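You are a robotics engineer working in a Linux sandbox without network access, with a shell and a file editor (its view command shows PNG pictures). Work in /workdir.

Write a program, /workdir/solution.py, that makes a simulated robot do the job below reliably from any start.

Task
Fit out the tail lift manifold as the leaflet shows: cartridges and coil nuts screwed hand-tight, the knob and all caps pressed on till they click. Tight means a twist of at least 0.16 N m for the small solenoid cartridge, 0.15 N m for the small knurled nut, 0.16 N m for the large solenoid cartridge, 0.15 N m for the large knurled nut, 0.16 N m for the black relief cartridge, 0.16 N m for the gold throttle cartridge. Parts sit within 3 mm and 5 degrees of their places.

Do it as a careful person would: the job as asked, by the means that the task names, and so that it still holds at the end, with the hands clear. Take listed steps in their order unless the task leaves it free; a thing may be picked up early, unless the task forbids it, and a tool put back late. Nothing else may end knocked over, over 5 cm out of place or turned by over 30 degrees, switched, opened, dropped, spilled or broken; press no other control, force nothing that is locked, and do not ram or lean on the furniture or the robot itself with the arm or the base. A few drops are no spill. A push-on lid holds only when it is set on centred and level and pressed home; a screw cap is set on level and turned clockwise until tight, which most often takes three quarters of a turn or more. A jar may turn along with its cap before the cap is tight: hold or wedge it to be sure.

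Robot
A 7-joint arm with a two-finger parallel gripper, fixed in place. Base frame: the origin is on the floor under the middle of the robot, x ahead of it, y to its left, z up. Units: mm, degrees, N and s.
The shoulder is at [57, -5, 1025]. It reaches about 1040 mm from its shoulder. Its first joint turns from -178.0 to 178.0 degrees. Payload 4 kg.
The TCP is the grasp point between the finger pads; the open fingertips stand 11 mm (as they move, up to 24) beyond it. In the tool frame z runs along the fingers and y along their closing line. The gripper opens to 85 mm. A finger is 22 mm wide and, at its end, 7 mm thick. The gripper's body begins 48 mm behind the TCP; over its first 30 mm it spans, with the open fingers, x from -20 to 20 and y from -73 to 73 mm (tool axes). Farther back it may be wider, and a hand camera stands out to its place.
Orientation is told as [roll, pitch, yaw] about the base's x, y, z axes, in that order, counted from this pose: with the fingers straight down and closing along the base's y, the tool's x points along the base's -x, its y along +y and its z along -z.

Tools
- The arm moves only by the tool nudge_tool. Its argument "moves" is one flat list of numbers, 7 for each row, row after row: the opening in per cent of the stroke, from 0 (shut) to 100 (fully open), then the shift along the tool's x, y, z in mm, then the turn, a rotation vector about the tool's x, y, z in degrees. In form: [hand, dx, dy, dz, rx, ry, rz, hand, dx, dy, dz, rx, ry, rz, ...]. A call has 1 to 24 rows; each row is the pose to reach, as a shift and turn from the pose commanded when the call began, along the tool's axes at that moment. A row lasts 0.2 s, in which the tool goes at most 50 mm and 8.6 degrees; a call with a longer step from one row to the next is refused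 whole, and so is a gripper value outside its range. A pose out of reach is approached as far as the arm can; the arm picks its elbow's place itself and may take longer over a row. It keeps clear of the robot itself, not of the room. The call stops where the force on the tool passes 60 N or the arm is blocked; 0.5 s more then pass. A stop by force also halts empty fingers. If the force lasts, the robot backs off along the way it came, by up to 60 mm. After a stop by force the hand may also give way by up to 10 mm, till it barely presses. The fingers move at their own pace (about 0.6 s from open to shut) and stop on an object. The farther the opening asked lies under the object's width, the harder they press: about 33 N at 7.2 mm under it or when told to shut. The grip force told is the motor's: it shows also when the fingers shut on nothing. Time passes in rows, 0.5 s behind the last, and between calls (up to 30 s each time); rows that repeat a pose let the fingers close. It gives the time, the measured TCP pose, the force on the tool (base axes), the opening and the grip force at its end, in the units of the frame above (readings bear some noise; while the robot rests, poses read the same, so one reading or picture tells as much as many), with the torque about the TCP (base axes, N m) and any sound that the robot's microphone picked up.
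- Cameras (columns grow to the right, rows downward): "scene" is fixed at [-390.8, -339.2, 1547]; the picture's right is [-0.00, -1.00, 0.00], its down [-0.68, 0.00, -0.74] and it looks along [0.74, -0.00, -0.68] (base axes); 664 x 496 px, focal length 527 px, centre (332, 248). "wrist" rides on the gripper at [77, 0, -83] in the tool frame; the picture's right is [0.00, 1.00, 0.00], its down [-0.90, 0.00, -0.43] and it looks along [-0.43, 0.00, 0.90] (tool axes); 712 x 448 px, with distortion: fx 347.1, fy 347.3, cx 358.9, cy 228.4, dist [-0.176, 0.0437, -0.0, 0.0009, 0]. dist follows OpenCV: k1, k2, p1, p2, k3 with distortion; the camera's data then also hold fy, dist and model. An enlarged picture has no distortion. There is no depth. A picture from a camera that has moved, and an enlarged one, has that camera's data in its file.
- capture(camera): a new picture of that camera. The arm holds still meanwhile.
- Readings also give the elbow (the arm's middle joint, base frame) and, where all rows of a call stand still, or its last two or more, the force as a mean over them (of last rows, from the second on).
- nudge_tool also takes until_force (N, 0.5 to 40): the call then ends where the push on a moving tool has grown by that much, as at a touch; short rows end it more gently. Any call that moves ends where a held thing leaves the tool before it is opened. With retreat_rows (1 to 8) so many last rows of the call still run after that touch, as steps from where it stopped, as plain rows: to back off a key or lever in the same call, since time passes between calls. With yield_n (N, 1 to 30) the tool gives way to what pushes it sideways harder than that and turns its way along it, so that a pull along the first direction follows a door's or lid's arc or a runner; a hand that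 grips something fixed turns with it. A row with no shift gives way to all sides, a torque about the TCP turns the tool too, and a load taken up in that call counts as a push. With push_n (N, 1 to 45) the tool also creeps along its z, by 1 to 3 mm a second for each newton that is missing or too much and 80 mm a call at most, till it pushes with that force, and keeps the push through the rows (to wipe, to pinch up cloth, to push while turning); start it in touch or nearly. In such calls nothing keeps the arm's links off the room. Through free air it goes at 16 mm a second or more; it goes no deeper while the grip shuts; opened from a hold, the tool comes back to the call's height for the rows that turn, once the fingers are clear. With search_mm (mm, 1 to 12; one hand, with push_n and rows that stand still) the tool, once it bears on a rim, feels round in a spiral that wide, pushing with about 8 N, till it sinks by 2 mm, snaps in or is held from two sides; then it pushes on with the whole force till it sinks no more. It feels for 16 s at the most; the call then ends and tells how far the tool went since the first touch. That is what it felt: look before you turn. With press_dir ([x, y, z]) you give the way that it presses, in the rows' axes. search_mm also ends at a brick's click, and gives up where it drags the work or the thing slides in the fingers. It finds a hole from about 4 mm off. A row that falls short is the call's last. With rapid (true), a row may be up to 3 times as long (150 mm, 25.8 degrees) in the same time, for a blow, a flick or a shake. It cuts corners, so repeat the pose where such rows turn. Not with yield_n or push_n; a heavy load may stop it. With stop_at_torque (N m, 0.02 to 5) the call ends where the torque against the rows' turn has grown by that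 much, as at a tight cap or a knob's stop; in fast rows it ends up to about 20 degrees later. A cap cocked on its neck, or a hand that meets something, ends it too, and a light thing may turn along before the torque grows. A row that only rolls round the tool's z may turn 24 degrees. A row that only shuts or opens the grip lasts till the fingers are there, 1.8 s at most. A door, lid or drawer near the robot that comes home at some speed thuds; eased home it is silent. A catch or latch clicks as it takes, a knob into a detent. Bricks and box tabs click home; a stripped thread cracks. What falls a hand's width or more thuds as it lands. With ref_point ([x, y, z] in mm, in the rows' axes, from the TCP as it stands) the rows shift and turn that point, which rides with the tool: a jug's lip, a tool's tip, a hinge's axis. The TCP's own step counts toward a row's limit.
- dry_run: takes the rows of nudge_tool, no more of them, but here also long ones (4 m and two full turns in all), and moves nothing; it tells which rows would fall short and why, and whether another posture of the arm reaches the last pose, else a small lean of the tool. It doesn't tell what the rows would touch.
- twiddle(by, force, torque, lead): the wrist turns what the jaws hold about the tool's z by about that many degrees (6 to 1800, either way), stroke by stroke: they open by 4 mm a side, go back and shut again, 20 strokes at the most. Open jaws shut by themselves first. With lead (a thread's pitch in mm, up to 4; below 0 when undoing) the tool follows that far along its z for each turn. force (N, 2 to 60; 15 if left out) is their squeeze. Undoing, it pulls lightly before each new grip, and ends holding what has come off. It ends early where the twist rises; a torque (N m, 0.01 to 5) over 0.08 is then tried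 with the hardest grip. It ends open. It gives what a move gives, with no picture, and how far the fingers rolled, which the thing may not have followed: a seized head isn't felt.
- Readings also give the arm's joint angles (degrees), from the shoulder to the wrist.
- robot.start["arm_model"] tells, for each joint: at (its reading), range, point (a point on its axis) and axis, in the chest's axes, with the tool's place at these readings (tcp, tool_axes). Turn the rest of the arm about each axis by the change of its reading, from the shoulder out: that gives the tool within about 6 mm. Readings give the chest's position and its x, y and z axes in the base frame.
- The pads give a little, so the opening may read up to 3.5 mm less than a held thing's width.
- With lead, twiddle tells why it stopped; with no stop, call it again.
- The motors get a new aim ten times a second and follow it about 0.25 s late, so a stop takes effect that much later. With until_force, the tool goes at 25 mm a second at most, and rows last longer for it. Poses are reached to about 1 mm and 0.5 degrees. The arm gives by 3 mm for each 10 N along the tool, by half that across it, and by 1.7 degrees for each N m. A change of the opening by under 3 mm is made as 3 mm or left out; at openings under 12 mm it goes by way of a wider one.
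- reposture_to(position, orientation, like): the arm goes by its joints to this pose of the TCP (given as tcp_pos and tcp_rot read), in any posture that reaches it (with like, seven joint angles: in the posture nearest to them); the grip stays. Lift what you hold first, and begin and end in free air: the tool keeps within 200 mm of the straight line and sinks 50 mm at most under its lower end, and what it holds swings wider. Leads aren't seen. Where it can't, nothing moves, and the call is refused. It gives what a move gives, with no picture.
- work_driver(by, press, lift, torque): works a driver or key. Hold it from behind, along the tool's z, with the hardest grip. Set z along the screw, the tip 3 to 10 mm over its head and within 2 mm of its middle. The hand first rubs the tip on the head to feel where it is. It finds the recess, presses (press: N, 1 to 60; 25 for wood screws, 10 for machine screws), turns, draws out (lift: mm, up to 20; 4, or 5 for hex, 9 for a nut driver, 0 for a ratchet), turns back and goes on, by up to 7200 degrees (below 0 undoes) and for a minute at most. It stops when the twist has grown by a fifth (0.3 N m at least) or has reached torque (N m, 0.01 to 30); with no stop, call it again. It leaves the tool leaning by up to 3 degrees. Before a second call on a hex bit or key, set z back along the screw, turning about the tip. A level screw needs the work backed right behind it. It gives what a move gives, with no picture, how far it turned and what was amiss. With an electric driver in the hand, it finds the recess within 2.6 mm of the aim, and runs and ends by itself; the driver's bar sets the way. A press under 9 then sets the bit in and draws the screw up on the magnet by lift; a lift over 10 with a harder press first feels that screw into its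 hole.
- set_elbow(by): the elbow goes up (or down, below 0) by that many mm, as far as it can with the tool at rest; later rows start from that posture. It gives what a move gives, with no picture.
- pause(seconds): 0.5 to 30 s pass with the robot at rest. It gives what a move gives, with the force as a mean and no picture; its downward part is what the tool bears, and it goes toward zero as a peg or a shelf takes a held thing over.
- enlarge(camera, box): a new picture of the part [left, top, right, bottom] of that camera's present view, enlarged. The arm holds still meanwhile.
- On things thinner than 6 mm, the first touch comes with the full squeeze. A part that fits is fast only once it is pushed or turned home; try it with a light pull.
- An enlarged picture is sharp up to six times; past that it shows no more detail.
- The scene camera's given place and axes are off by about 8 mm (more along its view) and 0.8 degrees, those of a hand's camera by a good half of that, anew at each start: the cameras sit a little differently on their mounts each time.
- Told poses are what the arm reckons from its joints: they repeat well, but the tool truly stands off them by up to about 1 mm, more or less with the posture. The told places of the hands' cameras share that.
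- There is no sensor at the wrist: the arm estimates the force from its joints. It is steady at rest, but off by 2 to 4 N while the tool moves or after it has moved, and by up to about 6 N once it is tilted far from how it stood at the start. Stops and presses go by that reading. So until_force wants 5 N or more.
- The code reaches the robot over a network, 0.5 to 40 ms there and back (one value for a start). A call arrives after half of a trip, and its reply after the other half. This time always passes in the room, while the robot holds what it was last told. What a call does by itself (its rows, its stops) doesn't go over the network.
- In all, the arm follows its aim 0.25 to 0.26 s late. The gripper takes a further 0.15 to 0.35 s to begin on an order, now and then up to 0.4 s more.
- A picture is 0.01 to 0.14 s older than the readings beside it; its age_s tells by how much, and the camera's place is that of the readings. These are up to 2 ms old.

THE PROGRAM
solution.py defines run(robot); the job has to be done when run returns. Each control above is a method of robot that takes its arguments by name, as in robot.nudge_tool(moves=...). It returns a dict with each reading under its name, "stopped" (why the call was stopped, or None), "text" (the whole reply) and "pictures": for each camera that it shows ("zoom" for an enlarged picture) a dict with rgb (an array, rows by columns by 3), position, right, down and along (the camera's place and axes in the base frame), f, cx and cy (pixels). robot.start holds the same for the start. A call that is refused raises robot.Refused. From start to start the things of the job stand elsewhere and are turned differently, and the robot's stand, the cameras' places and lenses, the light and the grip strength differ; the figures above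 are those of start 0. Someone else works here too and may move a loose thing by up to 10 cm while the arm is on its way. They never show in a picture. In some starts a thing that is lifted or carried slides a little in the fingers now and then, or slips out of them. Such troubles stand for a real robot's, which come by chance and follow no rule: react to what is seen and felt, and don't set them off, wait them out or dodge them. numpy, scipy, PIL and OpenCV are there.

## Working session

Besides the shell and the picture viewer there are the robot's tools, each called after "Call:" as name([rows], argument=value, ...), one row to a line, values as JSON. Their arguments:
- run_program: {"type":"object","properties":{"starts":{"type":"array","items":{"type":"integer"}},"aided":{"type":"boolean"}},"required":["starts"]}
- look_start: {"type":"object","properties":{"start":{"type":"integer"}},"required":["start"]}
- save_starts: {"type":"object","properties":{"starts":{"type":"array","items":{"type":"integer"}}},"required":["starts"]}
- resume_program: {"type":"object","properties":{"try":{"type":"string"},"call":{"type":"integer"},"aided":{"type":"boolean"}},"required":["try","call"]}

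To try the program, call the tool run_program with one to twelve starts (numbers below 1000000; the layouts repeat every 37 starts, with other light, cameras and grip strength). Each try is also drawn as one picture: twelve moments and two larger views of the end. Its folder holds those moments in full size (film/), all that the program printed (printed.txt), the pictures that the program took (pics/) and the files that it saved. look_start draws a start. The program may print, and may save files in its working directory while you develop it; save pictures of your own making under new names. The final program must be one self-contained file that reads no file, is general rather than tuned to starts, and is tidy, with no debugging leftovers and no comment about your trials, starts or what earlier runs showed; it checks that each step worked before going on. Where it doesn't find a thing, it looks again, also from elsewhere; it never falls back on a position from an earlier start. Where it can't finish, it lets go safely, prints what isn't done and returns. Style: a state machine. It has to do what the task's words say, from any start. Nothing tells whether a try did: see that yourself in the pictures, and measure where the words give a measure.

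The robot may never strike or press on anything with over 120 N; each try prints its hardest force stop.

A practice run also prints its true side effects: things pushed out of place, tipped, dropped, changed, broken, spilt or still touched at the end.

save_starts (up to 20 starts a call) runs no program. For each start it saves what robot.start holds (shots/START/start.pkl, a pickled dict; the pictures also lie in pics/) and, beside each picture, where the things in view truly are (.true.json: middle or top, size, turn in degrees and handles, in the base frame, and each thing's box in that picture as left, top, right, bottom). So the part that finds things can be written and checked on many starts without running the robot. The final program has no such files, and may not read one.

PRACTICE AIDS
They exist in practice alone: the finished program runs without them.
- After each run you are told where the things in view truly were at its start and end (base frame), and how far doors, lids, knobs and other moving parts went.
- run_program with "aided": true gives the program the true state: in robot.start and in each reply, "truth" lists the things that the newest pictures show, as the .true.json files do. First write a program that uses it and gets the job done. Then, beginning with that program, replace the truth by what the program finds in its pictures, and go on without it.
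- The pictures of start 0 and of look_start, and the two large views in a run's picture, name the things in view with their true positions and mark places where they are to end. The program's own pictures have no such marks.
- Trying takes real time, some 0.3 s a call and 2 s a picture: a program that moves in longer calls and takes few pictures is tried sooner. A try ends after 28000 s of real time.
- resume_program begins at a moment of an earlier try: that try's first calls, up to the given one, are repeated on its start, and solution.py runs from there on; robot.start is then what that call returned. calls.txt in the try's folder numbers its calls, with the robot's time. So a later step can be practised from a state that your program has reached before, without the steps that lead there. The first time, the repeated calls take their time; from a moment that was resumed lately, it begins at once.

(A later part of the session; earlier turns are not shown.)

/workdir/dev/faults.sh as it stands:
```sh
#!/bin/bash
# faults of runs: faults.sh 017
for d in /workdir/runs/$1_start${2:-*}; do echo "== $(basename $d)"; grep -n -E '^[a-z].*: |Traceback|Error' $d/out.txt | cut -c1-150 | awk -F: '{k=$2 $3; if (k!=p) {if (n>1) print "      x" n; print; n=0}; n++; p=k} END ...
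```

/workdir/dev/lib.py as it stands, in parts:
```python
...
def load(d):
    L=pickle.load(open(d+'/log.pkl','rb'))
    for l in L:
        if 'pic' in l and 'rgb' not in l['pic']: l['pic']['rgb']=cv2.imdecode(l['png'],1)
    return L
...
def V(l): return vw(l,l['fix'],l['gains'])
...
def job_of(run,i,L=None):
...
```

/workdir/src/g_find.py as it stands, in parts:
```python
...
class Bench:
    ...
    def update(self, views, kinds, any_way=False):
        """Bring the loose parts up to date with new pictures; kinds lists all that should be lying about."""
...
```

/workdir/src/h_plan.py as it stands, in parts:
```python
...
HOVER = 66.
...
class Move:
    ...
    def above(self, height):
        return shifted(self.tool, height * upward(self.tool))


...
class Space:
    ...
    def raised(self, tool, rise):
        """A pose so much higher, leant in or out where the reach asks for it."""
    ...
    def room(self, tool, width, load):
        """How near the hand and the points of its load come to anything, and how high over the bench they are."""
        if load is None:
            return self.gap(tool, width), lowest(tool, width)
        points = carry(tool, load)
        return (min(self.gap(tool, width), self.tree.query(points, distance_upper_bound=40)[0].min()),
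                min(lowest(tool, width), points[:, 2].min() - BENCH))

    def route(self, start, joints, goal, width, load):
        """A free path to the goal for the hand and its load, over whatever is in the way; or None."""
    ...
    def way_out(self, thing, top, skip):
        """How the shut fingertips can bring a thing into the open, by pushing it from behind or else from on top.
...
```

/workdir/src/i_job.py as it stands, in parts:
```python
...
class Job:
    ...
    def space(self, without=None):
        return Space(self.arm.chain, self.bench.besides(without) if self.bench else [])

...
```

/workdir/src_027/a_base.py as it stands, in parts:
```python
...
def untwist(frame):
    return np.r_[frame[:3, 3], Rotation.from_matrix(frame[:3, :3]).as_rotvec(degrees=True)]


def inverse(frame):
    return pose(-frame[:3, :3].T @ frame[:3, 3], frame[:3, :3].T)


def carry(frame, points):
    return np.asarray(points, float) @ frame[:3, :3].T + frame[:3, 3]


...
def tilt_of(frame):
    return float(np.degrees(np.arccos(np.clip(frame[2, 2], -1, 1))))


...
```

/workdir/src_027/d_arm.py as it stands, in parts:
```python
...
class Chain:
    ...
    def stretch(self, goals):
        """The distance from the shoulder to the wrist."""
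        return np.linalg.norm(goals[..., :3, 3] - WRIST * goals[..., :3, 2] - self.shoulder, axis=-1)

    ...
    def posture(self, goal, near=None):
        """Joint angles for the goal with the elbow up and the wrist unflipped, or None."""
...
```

```bash
cd /workdir && dev/faults.sh 028; grep -n -E '^[A-Z]|plan' runs/028_start79/out.txt | cut -c1-170 | head -80
```

```text
== 028_start13
== 028_start19
320:large coil spacer at SV2: the large coil spacer lies where the hand cannot get at it
      x10
== 028_start30
193:black relief cartridge at RV: the black relief cartridge has slipped out of the fingers
== 028_start31
== 028_start375
== 028_start4
== 028_start42
407:large coil spacer at SV2: the large coil spacer is not between the fingers
== 028_start5
== 028_start79
83:gold throttle cartridge at FC: the arm finds no way there
      x10
== 028_start9
1:LOCATE gold throttle cartridge at FC t=0 real=0 cpu=1
6:SURVEY gold throttle cartridge at FC t=14 real=14 cpu=4
67:CHOOSE gold throttle cartridge at FC t=91 real=184 cpu=34
68:MAKE_ROOM gold throttle cartridge at FC t=91 real=192 cpu=35
69:SHOVE gold throttle cartridge at FC t=91 real=194 cpu=36
80:CHOOSE gold throttle cartridge at FC t=141 real=224 cpu=39
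81:MAKE_ROOM gold throttle cartridge at FC t=141 real=225 cpu=39
82:SHOVE gold throttle cartridge at FC t=141 real=227 cpu=41
84:RECOVER gold throttle cartridge at FC t=141 real=234 cpu=42
86:CHOOSE gold throttle cartridge at FC t=146 real=235 cpu=42
87:MAKE_ROOM gold throttle cartridge at FC t=146 real=236 cpu=43
88:SHOVE gold throttle cartridge at FC t=146 real=242 cpu=44
90:RECOVER gold throttle cartridge at FC t=146 real=251 cpu=46
92:CHOOSE gold throttle cartridge at FC t=151 real=252 cpu=46
93:MAKE_ROOM gold throttle cartridge at FC t=151 real=253 cpu=47
94:SHOVE gold throttle cartridge at FC t=151 real=256 cpu=49
96:RECOVER gold throttle cartridge at FC t=151 real=259 cpu=51
98:CHOOSE gold throttle cartridge at FC t=157 real=261 cpu=51
99:MAKE_ROOM gold throttle cartridge at FC t=157 real=262 cpu=51
100:SHOVE gold throttle cartridge at FC t=157 real=264 cpu=53
102:RECOVER gold throttle cartridge at FC t=157 real=269 cpu=55
104:CHOOSE gold throttle cartridge at FC t=162 real=270 cpu=55
105:MAKE_ROOM gold throttle cartridge at FC t=162 real=272 cpu=55
106:SHOVE gold throttle cartridge at FC t=162 real=275 cpu=56
108:RECOVER gold throttle cartridge at FC t=162 real=280 cpu=59
110:CHOOSE gold throttle cartridge at FC t=168 real=281 cpu=59
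111:MAKE_ROOM gold throttle cartridge at FC t=168 real=282 cpu=59
112:SHOVE gold throttle cartridge at FC t=168 real=285 cpu=61
114:RECOVER gold throttle cartridge at FC t=168 real=288 cpu=63
116:CHOOSE gold throttle cartridge at FC t=174 real=289 cpu=63
117:MAKE_ROOM gold throttle cartridge at FC t=174 real=290 cpu=64
118:SHOVE gold throttle cartridge at FC t=174 real=293 cpu=66
120:RECOVER gold throttle cartridge at FC t=174 real=296 cpu=68
122:CHOOSE gold throttle cartridge at FC t=180 real=297 cpu=68
123:MAKE_ROOM gold throttle cartridge at FC t=180 real=298 cpu=68
124:SHOVE gold throttle cartridge at FC t=180 real=300 cpu=70
126:RECOVER gold throttle cartridge at FC t=180 real=303 cpu=73
128:CHOOSE gold throttle cartridge at FC t=186 real=304 cpu=73
129:MAKE_ROOM gold throttle cartridge at FC t=186 real=304 cpu=73
130:SHOVE gold throttle cartridge at FC t=186 real=306 cpu=74
132:RECOVER gold throttle cartridge at FC t=186 real=307 cpu=76
134:CHOOSE gold throttle cartridge at FC t=190 real=308 cpu=76
135:MAKE_ROOM gold throttle cartridge at FC t=190 real=309 cpu=77
136:SHOVE gold throttle cartridge at FC t=190 real=310 cpu=78
138:RECOVER gold throttle cartridge at FC t=190 real=312 cpu=79
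140:CHOOSE black relief cartridge at RV t=195 real=313 cpu=79
141:  plan black relief cartridge at [-322.35 -128.81  -51.29] tilt 80 tooltilt 27 phi 53 tip [ 5.55 -0.   44.24] w 37 open 53 cost 27.8 aside False
142:APPROACH black relief cartridge at RV t=195 real=319 cpu=86
149:TAKE black relief cartridge at RV t=206 real=327 cpu=88
160:CARRY_OVER black relief cartridge at RV t=218 real=332 cpu=88
170:SET_ON black relief cartridge at RV t=226 real=338 cpu=89
175:SCREW black relief cartridge at RV t=234 real=342 cpu=89
192:TIGHTEN black relief cartridge at RV t=342 real=385 cpu=89
211:INSPECT black relief cartridge at RV t=365 real=394 cpu=90
217:CHOOSE large solenoid cartridge at SV2 t=366 real=396 cpu=90
218:MAKE_ROOM large solenoid cartridge at SV2 t=366 real=401 cpu=94
219:  plan large solenoid cartridge at [-197.99  -53.63  -50.15] tilt 90 tooltilt 0 phi 90 tip [ 7.   -0.   67.25] w 16 open 32 cost 20.6 aside True
220:APPROACH large solenoid cartridge at SV2 t=366 real=402 cpu=95
227:TAKE large solenoid cartridge at SV2 t=375 real=410 cpu=98
238:CARRY_OVER large solenoid cartridge at SV2 t=388 real=413 cpu=99
252:PUT_ASIDE large solenoid cartridge at SV2 t=392 real=417 cpu=99
257:CHOOSE large solenoid cartridge at SV2 t=399 real=420 cpu=99
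258:  plan large solenoid cartridge at [-280. -120.  -50.] tilt 90 tooltilt 37 phi 53 tip [ 5.55 -0.   44.24] w 42 open 58 cost 37.9 aside False
259:APPROACH large solenoid cartridge at SV2 t=399 real=426 cpu=104
266:TAKE large solenoid cartridge at SV2 t=407 real=433 cpu=106
277:CARRY_OVER large solenoid cartridge at SV2 t=419 real=438 cpu=107
286:SET_ON large solenoid cartridge at SV2 t=426 real=445 cpu=108
291:SCREW large solenoid cartridge at SV2 t=435 real=449 cpu=108
307:TIGHTEN large solenoid cartridge at SV2 t=532 real=489 cpu=108
326:INSPECT large solenoid cartridge at SV2 t=559 real=500 cpu=109
332:CHOOSE large coil spacer at SV2 t=560 real=503 cpu=109
333:  plan large coil spacer at [ -53.34 -141.74  -63.55] tilt 0 tooltilt 0 phi 0 tip [0. 0. 4.] w 28 open 44 cost 24.2 aside False
334:APPROACH large coil spacer at SV2 t=560 real=503 cpu=110
340:TAKE large coil spacer at SV2 t=564 real=508 cpu=110
350:CARRY_OVER large coil spacer at SV2 t=574 real=512 cpu=110
359:SET_ON large coil spacer at SV2 t=579 real=519 cpu=111
365:INSPECT large coil spacer at SV2 t=598 real=531 cpu=111
371:CHOOSE  t=600 real=534 cpu=111
372:FINISH  t=600 real=534 cpu=111
403:Not done: gold throttle cartridge at FC
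```

```bash
cd /workdir && grep -n -E '^[A-Z]|plan|^[a-z]' runs/028_start19/out.txt | cut -c1-170 | tail -75
```

```text
323:CHOOSE large coil spacer at SV2 t=660 real=517 cpu=77
324:SEEK large coil spacer at SV2 t=660 real=517 cpu=77
332:CHOOSE large coil spacer at SV2 t=666 real=525 cpu=80
333:MAKE_ROOM large coil spacer at SV2 t=666 real=525 cpu=80
334:SHOVE large coil spacer at SV2 t=666 real=525 cpu=80
335:CLEAR_ROUND large coil spacer at SV2 t=666 real=527 cpu=82
336:large coil spacer at SV2: the large coil spacer lies where the hand cannot get at it
337:RECOVER large coil spacer at SV2 t=666 real=527 cpu=82
339:CHOOSE large coil spacer at SV2 t=671 real=528 cpu=82
340:SEEK large coil spacer at SV2 t=671 real=528 cpu=82
348:CHOOSE large coil spacer at SV2 t=678 real=536 cpu=84
349:MAKE_ROOM large coil spacer at SV2 t=678 real=536 cpu=84
350:SHOVE large coil spacer at SV2 t=678 real=536 cpu=84
351:CLEAR_ROUND large coil spacer at SV2 t=678 real=537 cpu=86
352:large coil spacer at SV2: the large coil spacer lies where the hand cannot get at it
353:RECOVER large coil spacer at SV2 t=678 real=537 cpu=86
355:CHOOSE large coil spacer at SV2 t=683 real=539 cpu=86
356:SEEK large coil spacer at SV2 t=683 real=539 cpu=86
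364:CHOOSE large coil spacer at SV2 t=689 real=546 cpu=88
365:MAKE_ROOM large coil spacer at SV2 t=689 real=546 cpu=88
366:SHOVE large coil spacer at SV2 t=689 real=547 cpu=89
367:CLEAR_ROUND large coil spacer at SV2 t=689 real=549 cpu=90
368:large coil spacer at SV2: the large coil spacer lies where the hand cannot get at it
369:RECOVER large coil spacer at SV2 t=689 real=549 cpu=90
371:CHOOSE large coil spacer at SV2 t=695 real=550 cpu=90
372:SEEK large coil spacer at SV2 t=695 real=550 cpu=90
380:CHOOSE large coil spacer at SV2 t=702 real=557 cpu=93
381:MAKE_ROOM large coil spacer at SV2 t=702 real=557 cpu=93
382:SHOVE large coil spacer at SV2 t=702 real=557 cpu=93
383:CLEAR_ROUND large coil spacer at SV2 t=702 real=559 cpu=95
384:large coil spacer at SV2: the large coil spacer lies where the hand cannot get at it
385:RECOVER large coil spacer at SV2 t=702 real=559 cpu=95
387:CHOOSE large coil spacer at SV2 t=707 real=560 cpu=95
388:SEEK large coil spacer at SV2 t=707 real=560 cpu=95
396:CHOOSE large coil spacer at SV2 t=713 real=567 cpu=97
397:MAKE_ROOM large coil spacer at SV2 t=713 real=567 cpu=97
398:SHOVE large coil spacer at SV2 t=713 real=567 cpu=97
399:CLEAR_ROUND large coil spacer at SV2 t=713 real=569 cpu=99
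400:large coil spacer at SV2: the large coil spacer lies where the hand cannot get at it
401:RECOVER large coil spacer at SV2 t=713 real=569 cpu=99
403:CHOOSE large coil spacer at SV2 t=719 real=571 cpu=99
404:SEEK large coil spacer at SV2 t=719 real=571 cpu=99
412:CHOOSE large coil spacer at SV2 t=725 real=577 cpu=102
413:MAKE_ROOM large coil spacer at SV2 t=725 real=577 cpu=102
414:SHOVE large coil spacer at SV2 t=725 real=578 cpu=102
415:CLEAR_ROUND large coil spacer at SV2 t=725 real=579 cpu=103
416:large coil spacer at SV2: the large coil spacer lies where the hand cannot get at it
417:RECOVER large coil spacer at SV2 t=725 real=579 cpu=103
419:CHOOSE large coil spacer at SV2 t=730 real=580 cpu=103
420:SEEK large coil spacer at SV2 t=730 real=580 cpu=103
428:CHOOSE large coil spacer at SV2 t=736 real=586 cpu=105
429:MAKE_ROOM large coil spacer at SV2 t=736 real=586 cpu=106
430:SHOVE large coil spacer at SV2 t=736 real=586 cpu=106
431:CLEAR_ROUND large coil spacer at SV2 t=736 real=588 cpu=107
432:large coil spacer at SV2: the large coil spacer lies where the hand cannot get at it
433:RECOVER large coil spacer at SV2 t=736 real=588 cpu=107
435:CHOOSE large coil spacer at SV2 t=742 real=589 cpu=107
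436:SEEK large coil spacer at SV2 t=742 real=589 cpu=107
444:CHOOSE large coil spacer at SV2 t=748 real=595 cpu=109
445:MAKE_ROOM large coil spacer at SV2 t=748 real=595 cpu=109
446:SHOVE large coil spacer at SV2 t=748 real=596 cpu=109
447:CLEAR_ROUND large coil spacer at SV2 t=748 real=597 cpu=110
448:large coil spacer at SV2: the large coil spacer lies where the hand cannot get at it
449:RECOVER large coil spacer at SV2 t=748 real=597 cpu=110
451:CHOOSE large coil spacer at SV2 t=752 real=597 cpu=110
452:SEEK large coil spacer at SV2 t=752 real=597 cpu=110
460:CHOOSE large coil spacer at SV2 t=758 real=605 cpu=113
461:MAKE_ROOM large coil spacer at SV2 t=758 real=605 cpu=113
462:SHOVE large coil spacer at SV2 t=758 real=605 cpu=113
463:CLEAR_ROUND large coil spacer at SV2 t=758 real=607 cpu=114
464:large coil spacer at SV2: the large coil spacer lies where the hand cannot get at it
465:RECOVER large coil spacer at SV2 t=758 real=607 cpu=114
467:CHOOSE  t=764 real=608 cpu=114
468:FINISH  t=764 real=608 cpu=114
498:Not done: large coil spacer at SV2
```

```bash
cd /workdir && dev/show.sh 028_start19 300 324 170; echo; sed -n 67,86p runs/028_start79/out.txt | cut -c1-220; cat dev/lib.py; cat tmp/s6.py; cat src/e_bench.py
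```

```text
 pic 45
 fit sighted/gauge [-0.23 0.09 0.11 -0.01 0.01 0.02] share 0.95
 pic 46
 gauge [0.14 0.07 1.22 0.23 0. ] proof True 
CHOOSE large coil spacer at SV2 t=637
MAKE_ROOM large coil spacer at SV2 t=637
SHOVE large coil spacer at SV2 t=637
 c234 642s n11 p[-355.58 154.3 29.2 ] w84.7 F[0.4 0.4 0.5] T-0.03 
 c235 643s pause n0 p[-355.38 154.2 29. ] w84.7 F[0.3 0.3 0.5] T-0.02 
 pic 47
 c237 645s n1 p[-355.38 154.2 29. ] w0.0 F[0.4 0.3 0.5] T-0.03 
 c238 648s n12 uf8 p[-355.58 154. -30.2 ] w0.0 F[-0.5 1.5 0.2] T-0.05 
 c239 650s n10 uf6 p[-355.48 154.2 -41.6 ] w0.0 F[ 1.7 -0.3 3.5] T0.06 
 c240 653s n6 p[-355.68 154.1 21.9 ] w0.0 F[0.3 0.6 0.9] T-0.07 
 c241 655s n1 p[-355.68 154.1 22.6 ] w85.1 F[0.7 1.4 1. ] T0.02 
 pic 48
CHOOSE large coil spacer at SV2 t=655
MAKE_ROOM large coil spacer at SV2 t=655
SHOVE large coil spacer at SV2 t=655
CLEAR_ROUND large coil spacer at SV2 t=655
large coil spacer at SV2: the large coil spacer lies where the hand cannot get at it
RECOVER large coil spacer at SV2 t=655
 c243 660s n4 p[-355.38 153.9 53.2 ] w85.1 F[ 0.8 -0.4 0.6] T-0.04 
CHOOSE large coil spacer at SV2 t=660
SEEK large coil spacer at SV2 t=660

CHOOSE gold throttle cartridge at FC t=91 real=184 cpu=34
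MAKE_ROOM gold throttle cartridge at FC t=91 real=192 cpu=35
SHOVE gold throttle cartridge at FC t=91 real=194 cpu=36
    c64 124s nudge n14  p[44.68 81.31 50.6 ] w85.2 F[-3.6  0.5  0.3] T-0.01 j[-61  60  -7  43   6  77  11]  
    c65 125s pause n0  p[44.54 81.31 51.1 ] w85.2 F[-3.4  0.2  0.3] T0.0 j[-61  60  -7  43   6  77  11]  
    pic 20
    c67 128s nudge n1  p[44.54 81.31 50.9 ] w0.0 F[-3.5  0.3  0.3] T0.0 j[-61  60  -7  43   6  77  11]  
    c68 130s nudge n12 {'until_force': 8} p[44.82 81.03 -6.7 ] w0.0 F[0.9 0.8 0.4] T0.26 j[-61  62  -6  48   6  69  11]  
    c69 134s nudge n11 {'until_force': 6} p[ 44.25  81.45 -15.5 ] w0.0 F[-1.3 -0.1  1.2] T0.16 j[-61  63  -6  49   6  68  11] STOP 11: touch 
    c70 137s nudge n15 {'push_n': 10} p[ 24.91 120.78 -17.1 ] w0.0 F[-3.5  0.7  8.9] T0.18 j[-58  70  -6  33   6  77   9]  
    c71 139s nudge n6  p[ 22.86 119.58  41.2 ] w0.0 F[-0.8 -1.6 -0.5] T-0.14 j[-57  67  -5  28   5  84  10]  
    c72 141s nudge n1  p[ 23.07 119.93  41.7 ] w84.9 F[-1.2 -1.8 -0.6] T-0.13 j[-57  67  -5  28   5  84  10]  
    pic 21
CHOOSE gold throttle cartridge at FC t=141 real=224 cpu=39
MAKE_ROOM gold throttle cartridge at FC t=141 real=225 cpu=39
SHOVE gold throttle cartridge at FC t=141 real=227 cpu=41
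gold throttle cartridge at FC: the arm finds no way there
RECOVER gold throttle cartridge at FC t=141 real=234 cpu=42
    c74 146s nudge n4  p[ 23.21 119.79  70.8 ] w84.9 F[ 0.9  0.  -0.3] T-0.01 j[-58  64  -6  30   5  84  10]  
CHOOSE gold throttle cartridge at FC t=146 real=235 cpu=42
import glob,pickle,sys,time,json,os
for _f in sorted(glob.glob('/workdir/src/[a-z]_*.py')): exec(compile(open(_f).read(),_f,'exec'))
sys.path.insert(0,'/workdir/dev'); from mont import mont
np.set_printoptions(precision=2,suppress=True,linewidth=200)
def load(d):
    L=pickle.load(open(d+'/log.pkl','rb'))
    for l in L:
        if 'pic' in l and 'rgb' not in l['pic']: l['pic']['rgb']=cv2.imdecode(l['png'],1)
    return L
def bgr(v,gain=1.): return np.clip(v.rgb[...,::-1]*gain,0,255).astype(np.uint8).copy()
def dots(im,px,col=(0,0,255),r=1.,k=1):
    for p in px: cv2.circle(im,tuple(int(x) for x in np.round(((p+.5)*k-.5)*16)),int(16*r),col,-1,16,4)
def draw(im,v,t,col=(0,0,255),k=1):
    p,_=t.shape.outline(carry(inverse(t.frame),v.eye),3/v.scale(t.middle)/k); dots(im,v.project(carry(t.frame,p)),col,.8,k)
def vw(l,fix=np.eye(4),gains=np.ones(3)): return View(l['pic'],fix,gains,[Thing(fingers(round(l['width'])),l['tcp'])])
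DATA=[d for d in sorted(glob.glob('/workdir/runs/01[13]_start*')) if not d.endswith(('start5','start21'))]
def touchz(d): return [float(x.split()[1]) for x in open(d+'/out.txt') if x.startswith('touch')][0]
BYNAME={s.kind.name:s.kind for s in STEPS}
def true_thing(t):
    k=BYNAME[t['name']]; R=rot('z',t['yaw'])@rot('x',t['tilt']); c=np.array(t['centre'],float)
    if k is TAMPER and t['tilt']>30: R=rot('z',t['yaw'])@rot('y',t['tilt'])
    elif t['tilt']>30: R=rot('z',t['yaw']-90)@rot('y',t['tilt'])
    return Thing(k.shape,pose(c-R@k.shape.middle,R),k)
def truths(L):
    out=[]
    for l in L:
        for t in l['truth'] or []:
            if t['name'] in BYNAME and not any(o['name']==t['name'] and o['centre']==t['centre'] for o in out): out.append(t)
    return out
def bench_of(l):
    b=Bench(l['M'],l['leaflet'],l['top']); b.loose=[Thing(BYNAME[n].shape,f,BYNAME[n],1.,True) for n,f in l['loose']]
    b.fitted={STEPS[i]:Thing(STEPS[i].kind.shape,f,STEPS[i].kind) for i,f in l['fitted']}; return b
def part_of(l,b): return min((t for t in b.loose if t.kind.name==l['part'][0]),key=lambda t:np.linalg.norm(t.frame[:3,3]-l['part'][1][:3,3]))
def V(l): return vw(l,l['fix'],l['gains'])
class Rb: pass
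def job_of(run,i,L=None):
    L=L or load('/workdir/runs/'+run); l=L[i]; r=Rb(); r.start=pickle.load(open('/workdir/shots/%d/start.pkl'%(int(run.split('start')[1])%37),'rb')); J=Job(r)
    J.manifold,J.fix,J.gains,J.bench=l['M'],l['fix'],l['gains'],bench_of(l); J.todo=STEPS[l['step']:]
    J.arm.reply=dict(r.start,tcp_pos=l['tcp'][:3,3],tcp_rot=Rotation.from_matrix(l['tcp'][:3,:3]@downward(0)).as_euler('xyz',degrees=True),width=l['width']); J.arm.reply['joint angles']=l['joints']; J.arm.aim=l['tcp']
    if l['part']:
        k=BYNAME[l['part'][0]]; J.part=Thing(k.shape,l['part'][1],k) if l['held'] or not any(t.kind is k for t in J.bench.loose) else part_of(l,J.bench)
    if l['held']: J.held=True; J.hold=Hold(l['hold'],l['width'],l['width'])
    return J
exec(open('/workdir/dev/lib.py').read())
S=pickle.load(open('tmp/shoves.pkl','rb'))
def go(run,l,over=None):
    J=job_of(run,0,[l]); M=J.manifold; p=J.part
    if over: w=carry(M,(*over[:2],0)); p.frame=p.kind.resting(w[0],w[1],BENCH,90,over[2]+heading(M[:3,0])).frame
    t=time.process_time(); f=J.space(without=p).way_out(p,J.bench.top,0)
    print(run,p.kind.name,carry(inverse(M),p.middle).round(),f and ((f[1]@M[:3,:3]).round(),f[2],round(180-tilt_of(f[0].tool))),f'{time.process_time()-t:.1f}s',flush=True)
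for run,l in S:
    go(run,l)
    if run=='021_start5':
        for o in ((80,100,168),(129,101,123),(129,101,168),(110,125,168),(160,100,168),(100,90,150)): go(run,l,o)


# ---------------------------------------------------------------- what stands on the bench

BENCH = 740.
HEIGHT = 68.
BORES = {'SV1': (-105, 25.5, 10.), 'SV2': (-35, 25.5, 13.7), 'RV': (35, 25.5, 11.6), 'FC': (105, 25.5, 8.5)}
PORTS = {name: (40 * index - 120, -34.3, radius) for index, (name, radius) in enumerate(
    {'P': 9.5, 'A1': 7.5, 'B1': 7.5, 'M': 5.7, 'A2': 7.5, 'B2': 7.5, 'T': 11.}.items())}
BLOCK = Shape([box((-145, 145), (-60, 60), (8 - HEIGHT, 0), 'steel')], [(x, y, 0, r, 1) for x, y, r in BORES.values()], 5.)
PLATE = Shape([box((-171, 171), (-63, 63), (-HEIGHT, 8 - HEIGHT), 'metal'),
               box((-168, -145), (-16, 16), (8 - HEIGHT, -38), 'metal'),
               box((145, 168), (-16, 16), (8 - HEIGHT, -38), 'metal')], spacing=5.)
NIPPLES = [Shape([rod(r + 4.7, 0, 7.5, 'metal', (0, 1), (x, y)), rod(r, 7.5, 22.3, 'metal', (0, 3), (x, y))])
           for x, y, r in PORTS.values()]
RACK_PLACE = pose((-310, 10.5, 29 - HEIGHT))
RACK = Shape([box((-120, 120), (-21.5, 21.5), (-29, 0), 'metal')],
             [(x, 0, 0, r, 1) for x, (_, _, r) in zip((-90, -30, 30, 90), BORES.values())], 5.)
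LEAFLET = Shape([box((-212.5, 212.5), (0, 3), (0, 304), 'print')], spacing=10.)
LEAFLET_STAND = Shape([Solid([[(-212.5, y, z), (212.5, y, z), (212.5, 150, z), (-212.5, 150, z)]
                              for y, z in ((3, 0), (146, 266))], 'print')], spacing=14.)
LEAFLET_LEAN = pose(axes=rot('x', -28.3))


def find_manifold(view, step=4.):
    """The manifold's pose in a picture, or None: dark bores and ports on plain metal amid green, within the block's edges."""
    xs = ys = np.arange(-1100, 1100, step)
    rgb, covered = view.plan(pose((0, 0, BENCH + HEIGHT)), xs, ys)
    light = cv2.GaussianBlur(np.log(rgb.mean(2) + 20), (0, 0), 1.)
    closed = cv2.morphologyEx(light, cv2.MORPH_CLOSE, cv2.getStructuringElement(cv2.MORPH_ELLIPSE, (11, 11)))
    spots = np.clip((closed - light) / .4, 0, 1) * covered
    green = np.clip(greenness(rgb) / .2, 0, 1) * covered
    plain = (1 - spots) * (1 - green) * covered * (rgb.mean(2) > 40)
    rows, columns = np.nonzero((cv2.blur(plain, (15, 15)) > .4) & (np.hypot(*np.meshgrid(xs, ys)) < 880))
    if not len(rows):
        return None

    def mean(image, points, yaw):
        x, y = np.rint(np.array(points)[:, :2] @ rot('z', yaw)[:2, :2].T / step).astype(int).T
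        return image[rows[:, None] + y, columns[:, None] + x].mean(1)

    places, yaws = np.c_[xs[columns], ys[rows]], np.arange(0, 360, 3)
    scores = np.array([mean(spots, list(BORES.values()), yaw) * (.3 + mean(spots, list(PORTS.values()), yaw))
                       * mean(plain, list(product((-134, -70, 0, 70, 134), (12, 32, 50))), yaw) ** 2
                       * (.3 + mean(green, list(product((-120, -40, 40, 120), (-85, 78))), yaw)) for yaw in yaws])
    found = []
    for _ in range(6):
        turn, place = np.unravel_index(scores.argmax(), scores.shape)
        frame = pose((*places[place], BENCH + HEIGHT), rot('z', yaws[turn]))
        nipples = [Thing(shape, frame) for shape in NIPPLES]
        _, share = fit(Thing(BLOCK, frame), [view], (12, 12, 5, .5, .5, 2), (10, 5, 3, 1.5), nipples)
        found.append((scores[turn, place] * share ** 2, frame))
        scores[np.ix_(abs(wrap(yaws - yaws[turn])) < 25, np.linalg.norm(places - places[place], axis=1) < 30)] = 0
    merit, frame = max(found, key=lambda result: result[0])
    return frame if merit > .17 else None


def calibrate(views, frame, others, height):
    """The wrist camera's true pose on its mount and the manifold's pose, from pictures taken all round it.

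    Also gives the share of the edges that agree with both."""
    frame = pose((*frame[:2, 3], height), frame[:3, :3])
    spreads = np.r_[[5.] * 3, [.7] * 3, 20, 20, .1, 0, 0, 5, [.3] * 3 * len(views)]
    blocks = [max((fit(Thing(BLOCK, frame), [view], (12, 12, 5, .5, .5, 2), (reach, reach / 2, 4, 2, 1), others)
                   for reach in (8, 18)), key=lambda result: result[1])[0] for view in views]

    def poses(values, index):
        slack = values[12 + 3 * index:15 + 3 * index]
        return frame @ twist(values[6:12]), shifted(views[index].told, slack) @ twist(values)

    values = np.zeros(len(spreads))
    for _ in range(2):
        found = [Edges(view, block, 1, others) for view, block in zip(views, blocks)]
        values = descend(lambda trial: np.concatenate([e.errors(*poses(trial, i)) for i, e in enumerate(found)]),
                         spreads, .15, values, 6)
        blocks = [Thing(BLOCK, view.frame @ inverse(poses(values, index)[1]) @ poses(values, index)[0])
                  for index, view in enumerate(views)]
    error = np.concatenate([abs(edges.errors(*poses(values, i))) for i, edges in enumerate(found)])
    return twist(values), poses(values, 0)[0], (error < .4).sum() / max(sum(edges.count for edges in found), 100)


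def find_leaflet(views, manifold):
    """The pose of the leaflet's foot line behind the manifold, or None: pale paper above it, green bench below."""
    step, level = 3., manifold @ pose((0, 0, -HEIGHT))
    xs, ys = np.arange(-620, 620, step), np.arange(-120, 560, step)
    plans = [view.plan(level, xs, ys) for view in views]
    count = sum(covered for _, covered in plans) + 1e-6
    green = sum(covered * (greenness(rgb) > .08) for rgb, covered in plans) / count
    paper = sum(covered * (greenness(rgb) < .08) * (rgb.mean(2) > 110) for rgb, covered in plans) / count
    columns, rows = np.meshgrid(np.flatnonzero(abs(xs) < 300), np.flatnonzero((ys > 80) & (ys < 350)))

    def mean(image, points, yaw):
        x, y = np.rint(np.array(points) @ rot('z', yaw)[:2, :2].T / step).astype(int).T
        return image[rows.reshape(-1, 1) + y, columns.reshape(-1, 1) + x].mean(1)

    found, line = [], np.linspace(-205, 205, 11)
    for yaw in np.arange(-36, 37, 1.5):
        score = (mean(paper, list(product(line, (4,))), yaw) * mean(green, list(product(line, (-5,))), yaw)
                 * (1 + mean(green, [(-224, 4), (224, 4)], yaw)))
        found.append((score.max(), xs[columns.flat[score.argmax()]], ys[rows.flat[score.argmax()]], yaw))
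    score, x, y, yaw = max(found)
    if score < .4:
        return None
    foot = level @ pose((x, y, 0), rot('z', yaw))
    sheet = Thing(LEAFLET, foot @ LEAFLET_LEAN)
    sheet, _ = fit(sheet, views, (12, 4, 0, 0, 0, 2), (14, 7, 3), [Thing(BLOCK, manifold)], foot)
    return sheet.frame @ inverse(LEAFLET_LEAN)
```

View /workdir/runs/028_start79/film.png

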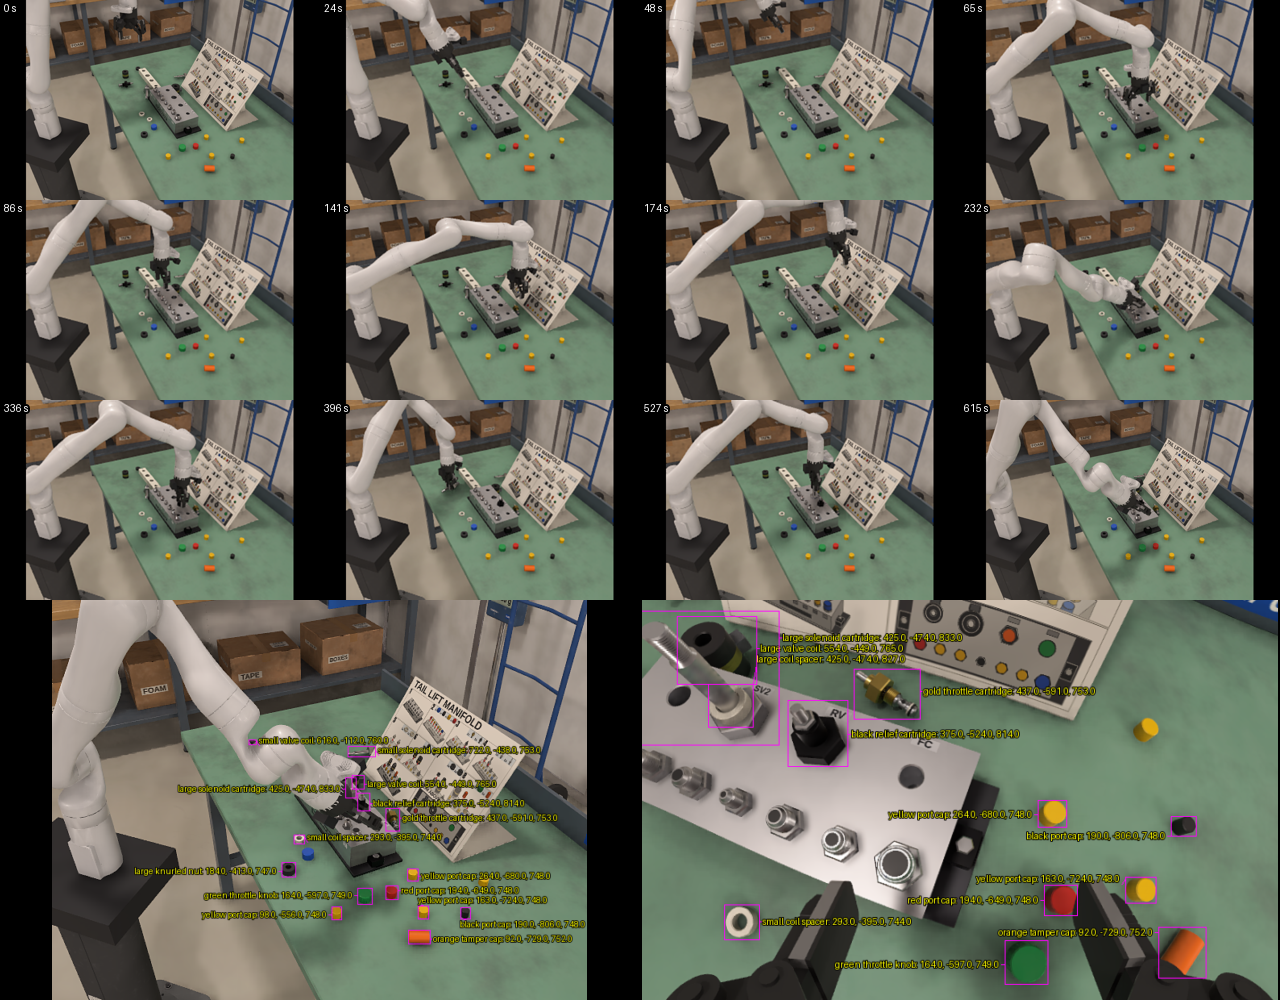

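```bash
cd /workdir && export OMP_NUM_THREADS=1 OPENBLAS_NUM_THREADS=1; ls -d runs/*start19; for d in runs/0[12]*start19; do echo $d; grep -n -E '^[A-Z].*large coil spacer|plan large coil spacer' $d/out.txt 2>/dev/null | cut -c1-170 | head -14; done; T=1 python dev/pics.py tmp/p.png 028_start19:47,48 028_start79:20,21; grep -l -E '^SHOVE' runs/02[0-8]*/out.txt
```

```text
runs/022_start19
runs/024_start19
runs/025_start19
runs/026_start19
runs/028_start19
runs/022_start19
201:no plan large coil spacer
runs/024_start19
293:CHOOSE large coil spacer at SV2 t=472 real=399 cpu=131
294:MAKE_ROOM large coil spacer at SV2 t=472 real=400 cpu=131
295:SHOVE large coil spacer at SV2 t=472 real=400 cpu=132
306:CHOOSE large coil spacer at SV2 t=492 real=411 cpu=135
307:MAKE_ROOM large coil spacer at SV2 t=492 real=411 cpu=135
308:SHOVE large coil spacer at SV2 t=492 real=411 cpu=135
319:CHOOSE large coil spacer at SV2 t=511 real=422 cpu=138
320:MAKE_ROOM large coil spacer at SV2 t=511 real=422 cpu=138
321:SHOVE large coil spacer at SV2 t=511 real=423 cpu=138
332:CHOOSE large coil spacer at SV2 t=530 real=433 cpu=142
333:MAKE_ROOM large coil spacer at SV2 t=530 real=434 cpu=142
334:SHOVE large coil spacer at SV2 t=530 real=434 cpu=142
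345:CHOOSE large coil spacer at SV2 t=549 real=444 cpu=146
346:MAKE_ROOM large coil spacer at SV2 t=549 real=444 cpu=146
runs/025_start19
759:CHOOSE large coil spacer at SV2 t=1258 real=1180 cpu=178
760:MAKE_ROOM large coil spacer at SV2 t=1258 real=1181 cpu=178
761:SHOVE large coil spacer at SV2 t=1258 real=1181 cpu=178
772:CHOOSE large coil spacer at SV2 t=1276 real=1192 cpu=180
773:MAKE_ROOM large coil spacer at SV2 t=1276 real=1192 cpu=180
774:SHOVE large coil spacer at SV2 t=1276 real=1192 cpu=180
785:CHOOSE large coil spacer at SV2 t=1294 real=1200 cpu=181
786:MAKE_ROOM large coil spacer at SV2 t=1294 real=1201 cpu=181
787:SHOVE large coil spacer at SV2 t=1294 real=1201 cpu=181
798:CHOOSE large coil spacer at SV2 t=1311 real=1210 cpu=183
799:  plan large coil spacer at [-258.53   50.83  -63.71] tilt 0 tooltilt 0 phi 0 tip [0. 0. 4.] w 28 open 44 cost 26.4 aside False
800:APPROACH large coil spacer at SV2 t=1311 real=1210 cpu=183
806:TAKE large coil spacer at SV2 t=1315 real=1214 cpu=184
816:CARRY_OVER large coil spacer at SV2 t=1325 real=1218 cpu=184
runs/026_start19
690:CHOOSE large coil spacer at SV2 t=1191 real=1454 cpu=145
691:MAKE_ROOM large coil spacer at SV2 t=1191 real=1455 cpu=145
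692:SHOVE large coil spacer at SV2 t=1191 real=1455 cpu=145
703:CHOOSE large coil spacer at SV2 t=1214 real=1470 cpu=147
704:MAKE_ROOM large coil spacer at SV2 t=1214 real=1470 cpu=147
705:SHOVE large coil spacer at SV2 t=1214 real=1470 cpu=147
716:CHOOSE large coil spacer at SV2 t=1234 real=1481 cpu=148
717:MAKE_ROOM large coil spacer at SV2 t=1234 real=1481 cpu=148
718:SHOVE large coil spacer at SV2 t=1234 real=1481 cpu=149
729:CHOOSE large coil spacer at SV2 t=1254 real=1494 cpu=150
730:MAKE_ROOM large coil spacer at SV2 t=1254 real=1494 cpu=150
731:SHOVE large coil spacer at SV2 t=1254 real=1494 cpu=151
742:CHOOSE large coil spacer at SV2 t=1276 real=1507 cpu=152
743:  plan large coil spacer at [-262.24   55.26  -63.72] tilt 0 tooltilt 0 phi 0 tip [0. 0. 4.] w 28 open 44 cost 27.8 aside False
runs/028_start19
304:CHOOSE large coil spacer at SV2 t=637 real=500 cpu=71
305:MAKE_ROOM large coil spacer at SV2 t=637 real=500 cpu=72
306:SHOVE large coil spacer at SV2 t=637 real=500 cpu=72
316:CHOOSE large coil spacer at SV2 t=655 real=514 cpu=76
317:MAKE_ROOM large coil spacer at SV2 t=655 real=514 cpu=76
318:SHOVE large coil spacer at SV2 t=655 real=514 cpu=76
319:CLEAR_ROUND large coil spacer at SV2 t=655 real=516 cpu=77
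321:RECOVER large coil spacer at SV2 t=655 real=516 cpu=77
323:CHOOSE large coil spacer at SV2 t=660 real=517 cpu=77
324:SEEK large coil spacer at SV2 t=660 real=517 cpu=77
332:CHOOSE large coil spacer at SV2 t=666 real=525 cpu=80
333:MAKE_ROOM large coil spacer at SV2 t=666 real=525 cpu=80
334:SHOVE large coil spacer at SV2 t=666 real=525 cpu=80
335:CLEAR_ROUND large coil spacer at SV2 t=666 real=527 cpu=82
47 large coil spacer belief [772.04 441.65 744.13] [([771.0, 441.0, 744.0], -21.0, 0)]
48 large coil spacer belief [771.94 440.47 744.07] [([811.0, 478.0, 744.0], -21.0, 0)]
20 gold throttle cartridge belief [ 401.74 -573.24  753.01] [([401.0, -574.0, 753.0], 123.0, 79)]
21 gold throttle cartridge belief [ 440.02 -586.1   752.96] [([437.0, -591.0, 753.0], 123.0, 79)]
runs/020_start3/out.txt
runs/020_start4/out.txt
runs/020_start5/out.txt
runs/021_start11/out.txt
runs/021_start13/out.txt
runs/021_start4/out.txt
runs/021_start5/out.txt
runs/021_start9/out.txt
runs/023_start13/out.txt
runs/023_start23/out.txt
runs/023_start24/out.txt
runs/023_start25/out.txt
runs/023_start28/out.txt
runs/023_start29/out.txt
runs/024_start19/out.txt
runs/024_start6/out.txt
runs/025_start19/out.txt
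runs/025_start30/out.txt
runs/025_start31/out.txt
runs/026_start19/out.txt
runs/026_start30/out.txt
runs/028_start19/out.txt
runs/028_start30/out.txt
runs/028_start31/out.txt
runs/028_start375/out.txt
runs/028_start4/out.txt
runs/028_start42/out.txt
runs/028_start5/out.txt
runs/028_start79/out.txt
runs/028_start9/out.txt
```

View /workdir/tmp/p.png

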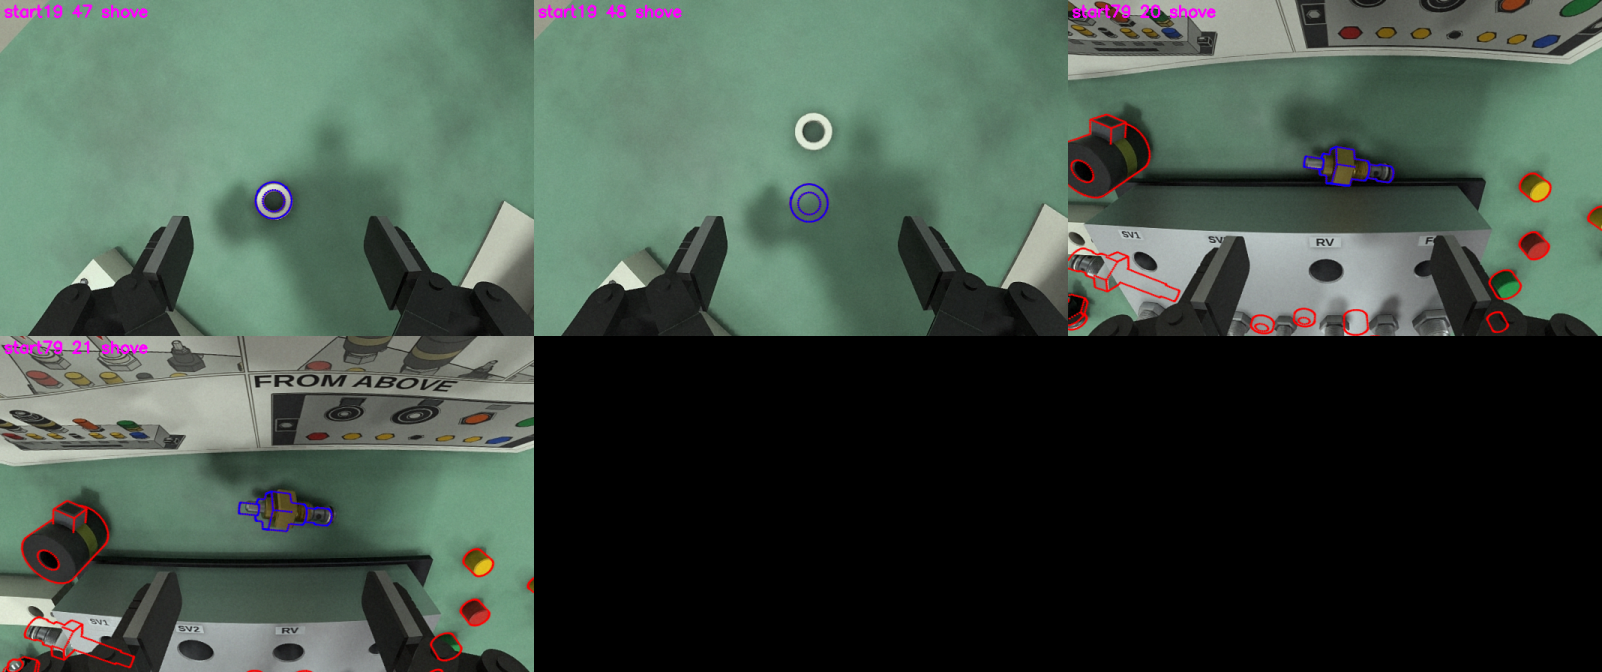

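```bash
cd /workdir && export OMP_NUM_THREADS=1 OPENBLAS_NUM_THREADS=1; cat > tmp/s7.py <<'E'
exec(open('/workdir/dev/lib.py').read())
L=load('runs/028_start79')
J=job_of('028_start79',21,L); M=J.manifold; p=J.part
J.bench.update([V(L[21])],J.lying_about,any_way=True)
print(carry(inverse(M),p.middle), untwist(inverse(M)@J.bench.furniture[-1].frame))
sp=J.space(without=p); f=sp.way_out(p,J.bench.top,0); mv,sh,top=f
print(sh@M[:3,:3],top,untwist(inverse(M)@mv.tool),180-tilt_of(mv.tool),mv.opening,mv.cost)
S=J.space(); g=mv.above(HOVER)
for w in (0,10,30,50,85): print(w,S.room(g,w,None),S.room(J.arm.tcp,w,None), bool(S.route(J.arm.tcp,J.arm.joints,g,w,None)))
print(J.arm.joints, J.arm.chain.posture(g), J.arm.chain.stretch(g))
for r in (0,40,90,160,260): print(r, S.room(S.raised(g,r),85,None), S.room(S.raised(J.arm.tcp,r),85,None), J.arm.chain.posture(S.raised(g,r),J.arm.joints))
E
python tmp/s7.py; for s in 5 42 375; do echo == $s; grep -E '^SHOVE|push_n|uf12|until_force.: 12|plan gold' runs/028_start$s/out.txt | head -24 | cut -c1-130; done
```

```text
[ 34.3  115.34 -55.04] [ 12.07 162.73 -68.    -0.     0.     1.16]
[-51.18  13.75   0.  ] False [  84.83  101.39  -40.22  109.53 -142.84   -0.  ] 0.0 10 13.314179421666273
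0 (np.float64(20.0), np.float64(69.70258370780414)) (np.float64(20.0), np.float64(85.58449081195715)) False
10 (np.float64(20.0), np.float64(69.39549994452136)) (np.float64(20.0), np.float64(85.26868135556606)) False
30 (np.float64(20.0), np.float64(70.09986083677927)) (np.float64(20.0), np.float64(85.95558684514413)) False
50 (np.float64(20.0), np.float64(72.63756206278481)) (np.float64(20.0), np.float64(88.47582708380139)) False
85 (np.float64(20.0), np.float64(82.56093315025839)) (np.float64(20.0), np.float64(98.36862474310544)) False
[-57.3  67.2  -5.4  28.4   5.1  84.4   9.7] None 702.6319242441425
0 (np.float64(20.0), np.float64(82.56093315025839)) (np.float64(20.0), np.float64(98.36862474310544)) None
40 (np.float64(20.0), np.float64(122.36376041335495)) (np.float64(20.0), np.float64(137.70744240655324)) None
90 (np.float64(20.0), np.float64(171.97117217327832)) (np.float64(20.0), np.float64(186.7213649384861)) None
160 (np.float64(20.0), np.float64(241.03161462449282)) (np.float64(20.0), np.float64(255.1126595534721)) None
260 (np.float64(20.0), np.float64(339.6843754270658)) (np.float64(20.0), np.float64(352.6916894365768)) None
== 5
SHOVE gold throttle cartridge at FC t=92 real=200 cpu=36
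    c71 142s nudge n15 {'push_n': 10} p[ 44.21 127.69 -16.6 ] w0.0 F[0.2 2.9 8.2] T-0.12 j[ -52   73   28   28  -27   82 -160]  
  plan gold throttle cartridge at [ 57.44 124.   -55.05] tilt 80 tooltilt 5 phi 75 tip [ 6.76  0.   44.56] w 31 open 37 cost 27.1 
  plan gold throttle cartridge at [ 380.  -160.   -54.7] tilt 79 tooltilt 34 phi 45 tip [ 4.95  0.   43.55] w 31 open 47 cost 28.3
== 42
SHOVE gold throttle cartridge at FC t=92 real=187 cpu=36
    c71 142s nudge n15 {'push_n': 10} p[ 45.31 125.95 -17.3 ] w0.0 F[-5.   4.   8.4] T0.03 j[ -52   73   31   28  -30   83 -159]  
  plan gold throttle cartridge at [ 58.62 122.   -55.08] tilt 79 tooltilt 4 phi 75 tip [ 8.06  0.   51.52] w 31 open 37 cost 40.6 
  plan gold throttle cartridge at [ 380.  -160.   -54.7] tilt 79 tooltilt 34 phi 45 tip [ 4.95 -0.   43.55] w 31 open 47 cost 28.3
== 375
SHOVE gold throttle cartridge at FC t=90 real=212 cpu=39
    c69 136s nudge n21 {'push_n': 10} p[-11.7  116.02 -16.69] w0.0 F[-2.7  0.9 10.2] T0.14 j[-56  68 -11  38  11  74   4]  
SHOVE gold throttle cartridge at FC t=140 real=249 cpu=45
    c79 158s nudge n10 {'push_n': 10} p[-24.7  126.64 -19.69] w0.0 F[-0.1  1.8  8.6] T0.02 j[-54  59  -6  60   9  50 -14]  
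SHOVE gold throttle cartridge at FC t=161 real=275 cpu=51
    c89 181s nudge n9 {'until_force': 12} p[  4.   122.37 -39.69] w0.0 F[ 1.3  0.8 -0.3] T0.14 j[ -50   71   19   36  -19   75 -13
  plan gold throttle cartridge at [ 38.36 134.08 -54.87] tilt 79 tooltilt 23 phi 60 tip [ 2.93 -0.78 46.75] w 31 open 37 cost 64.0
```

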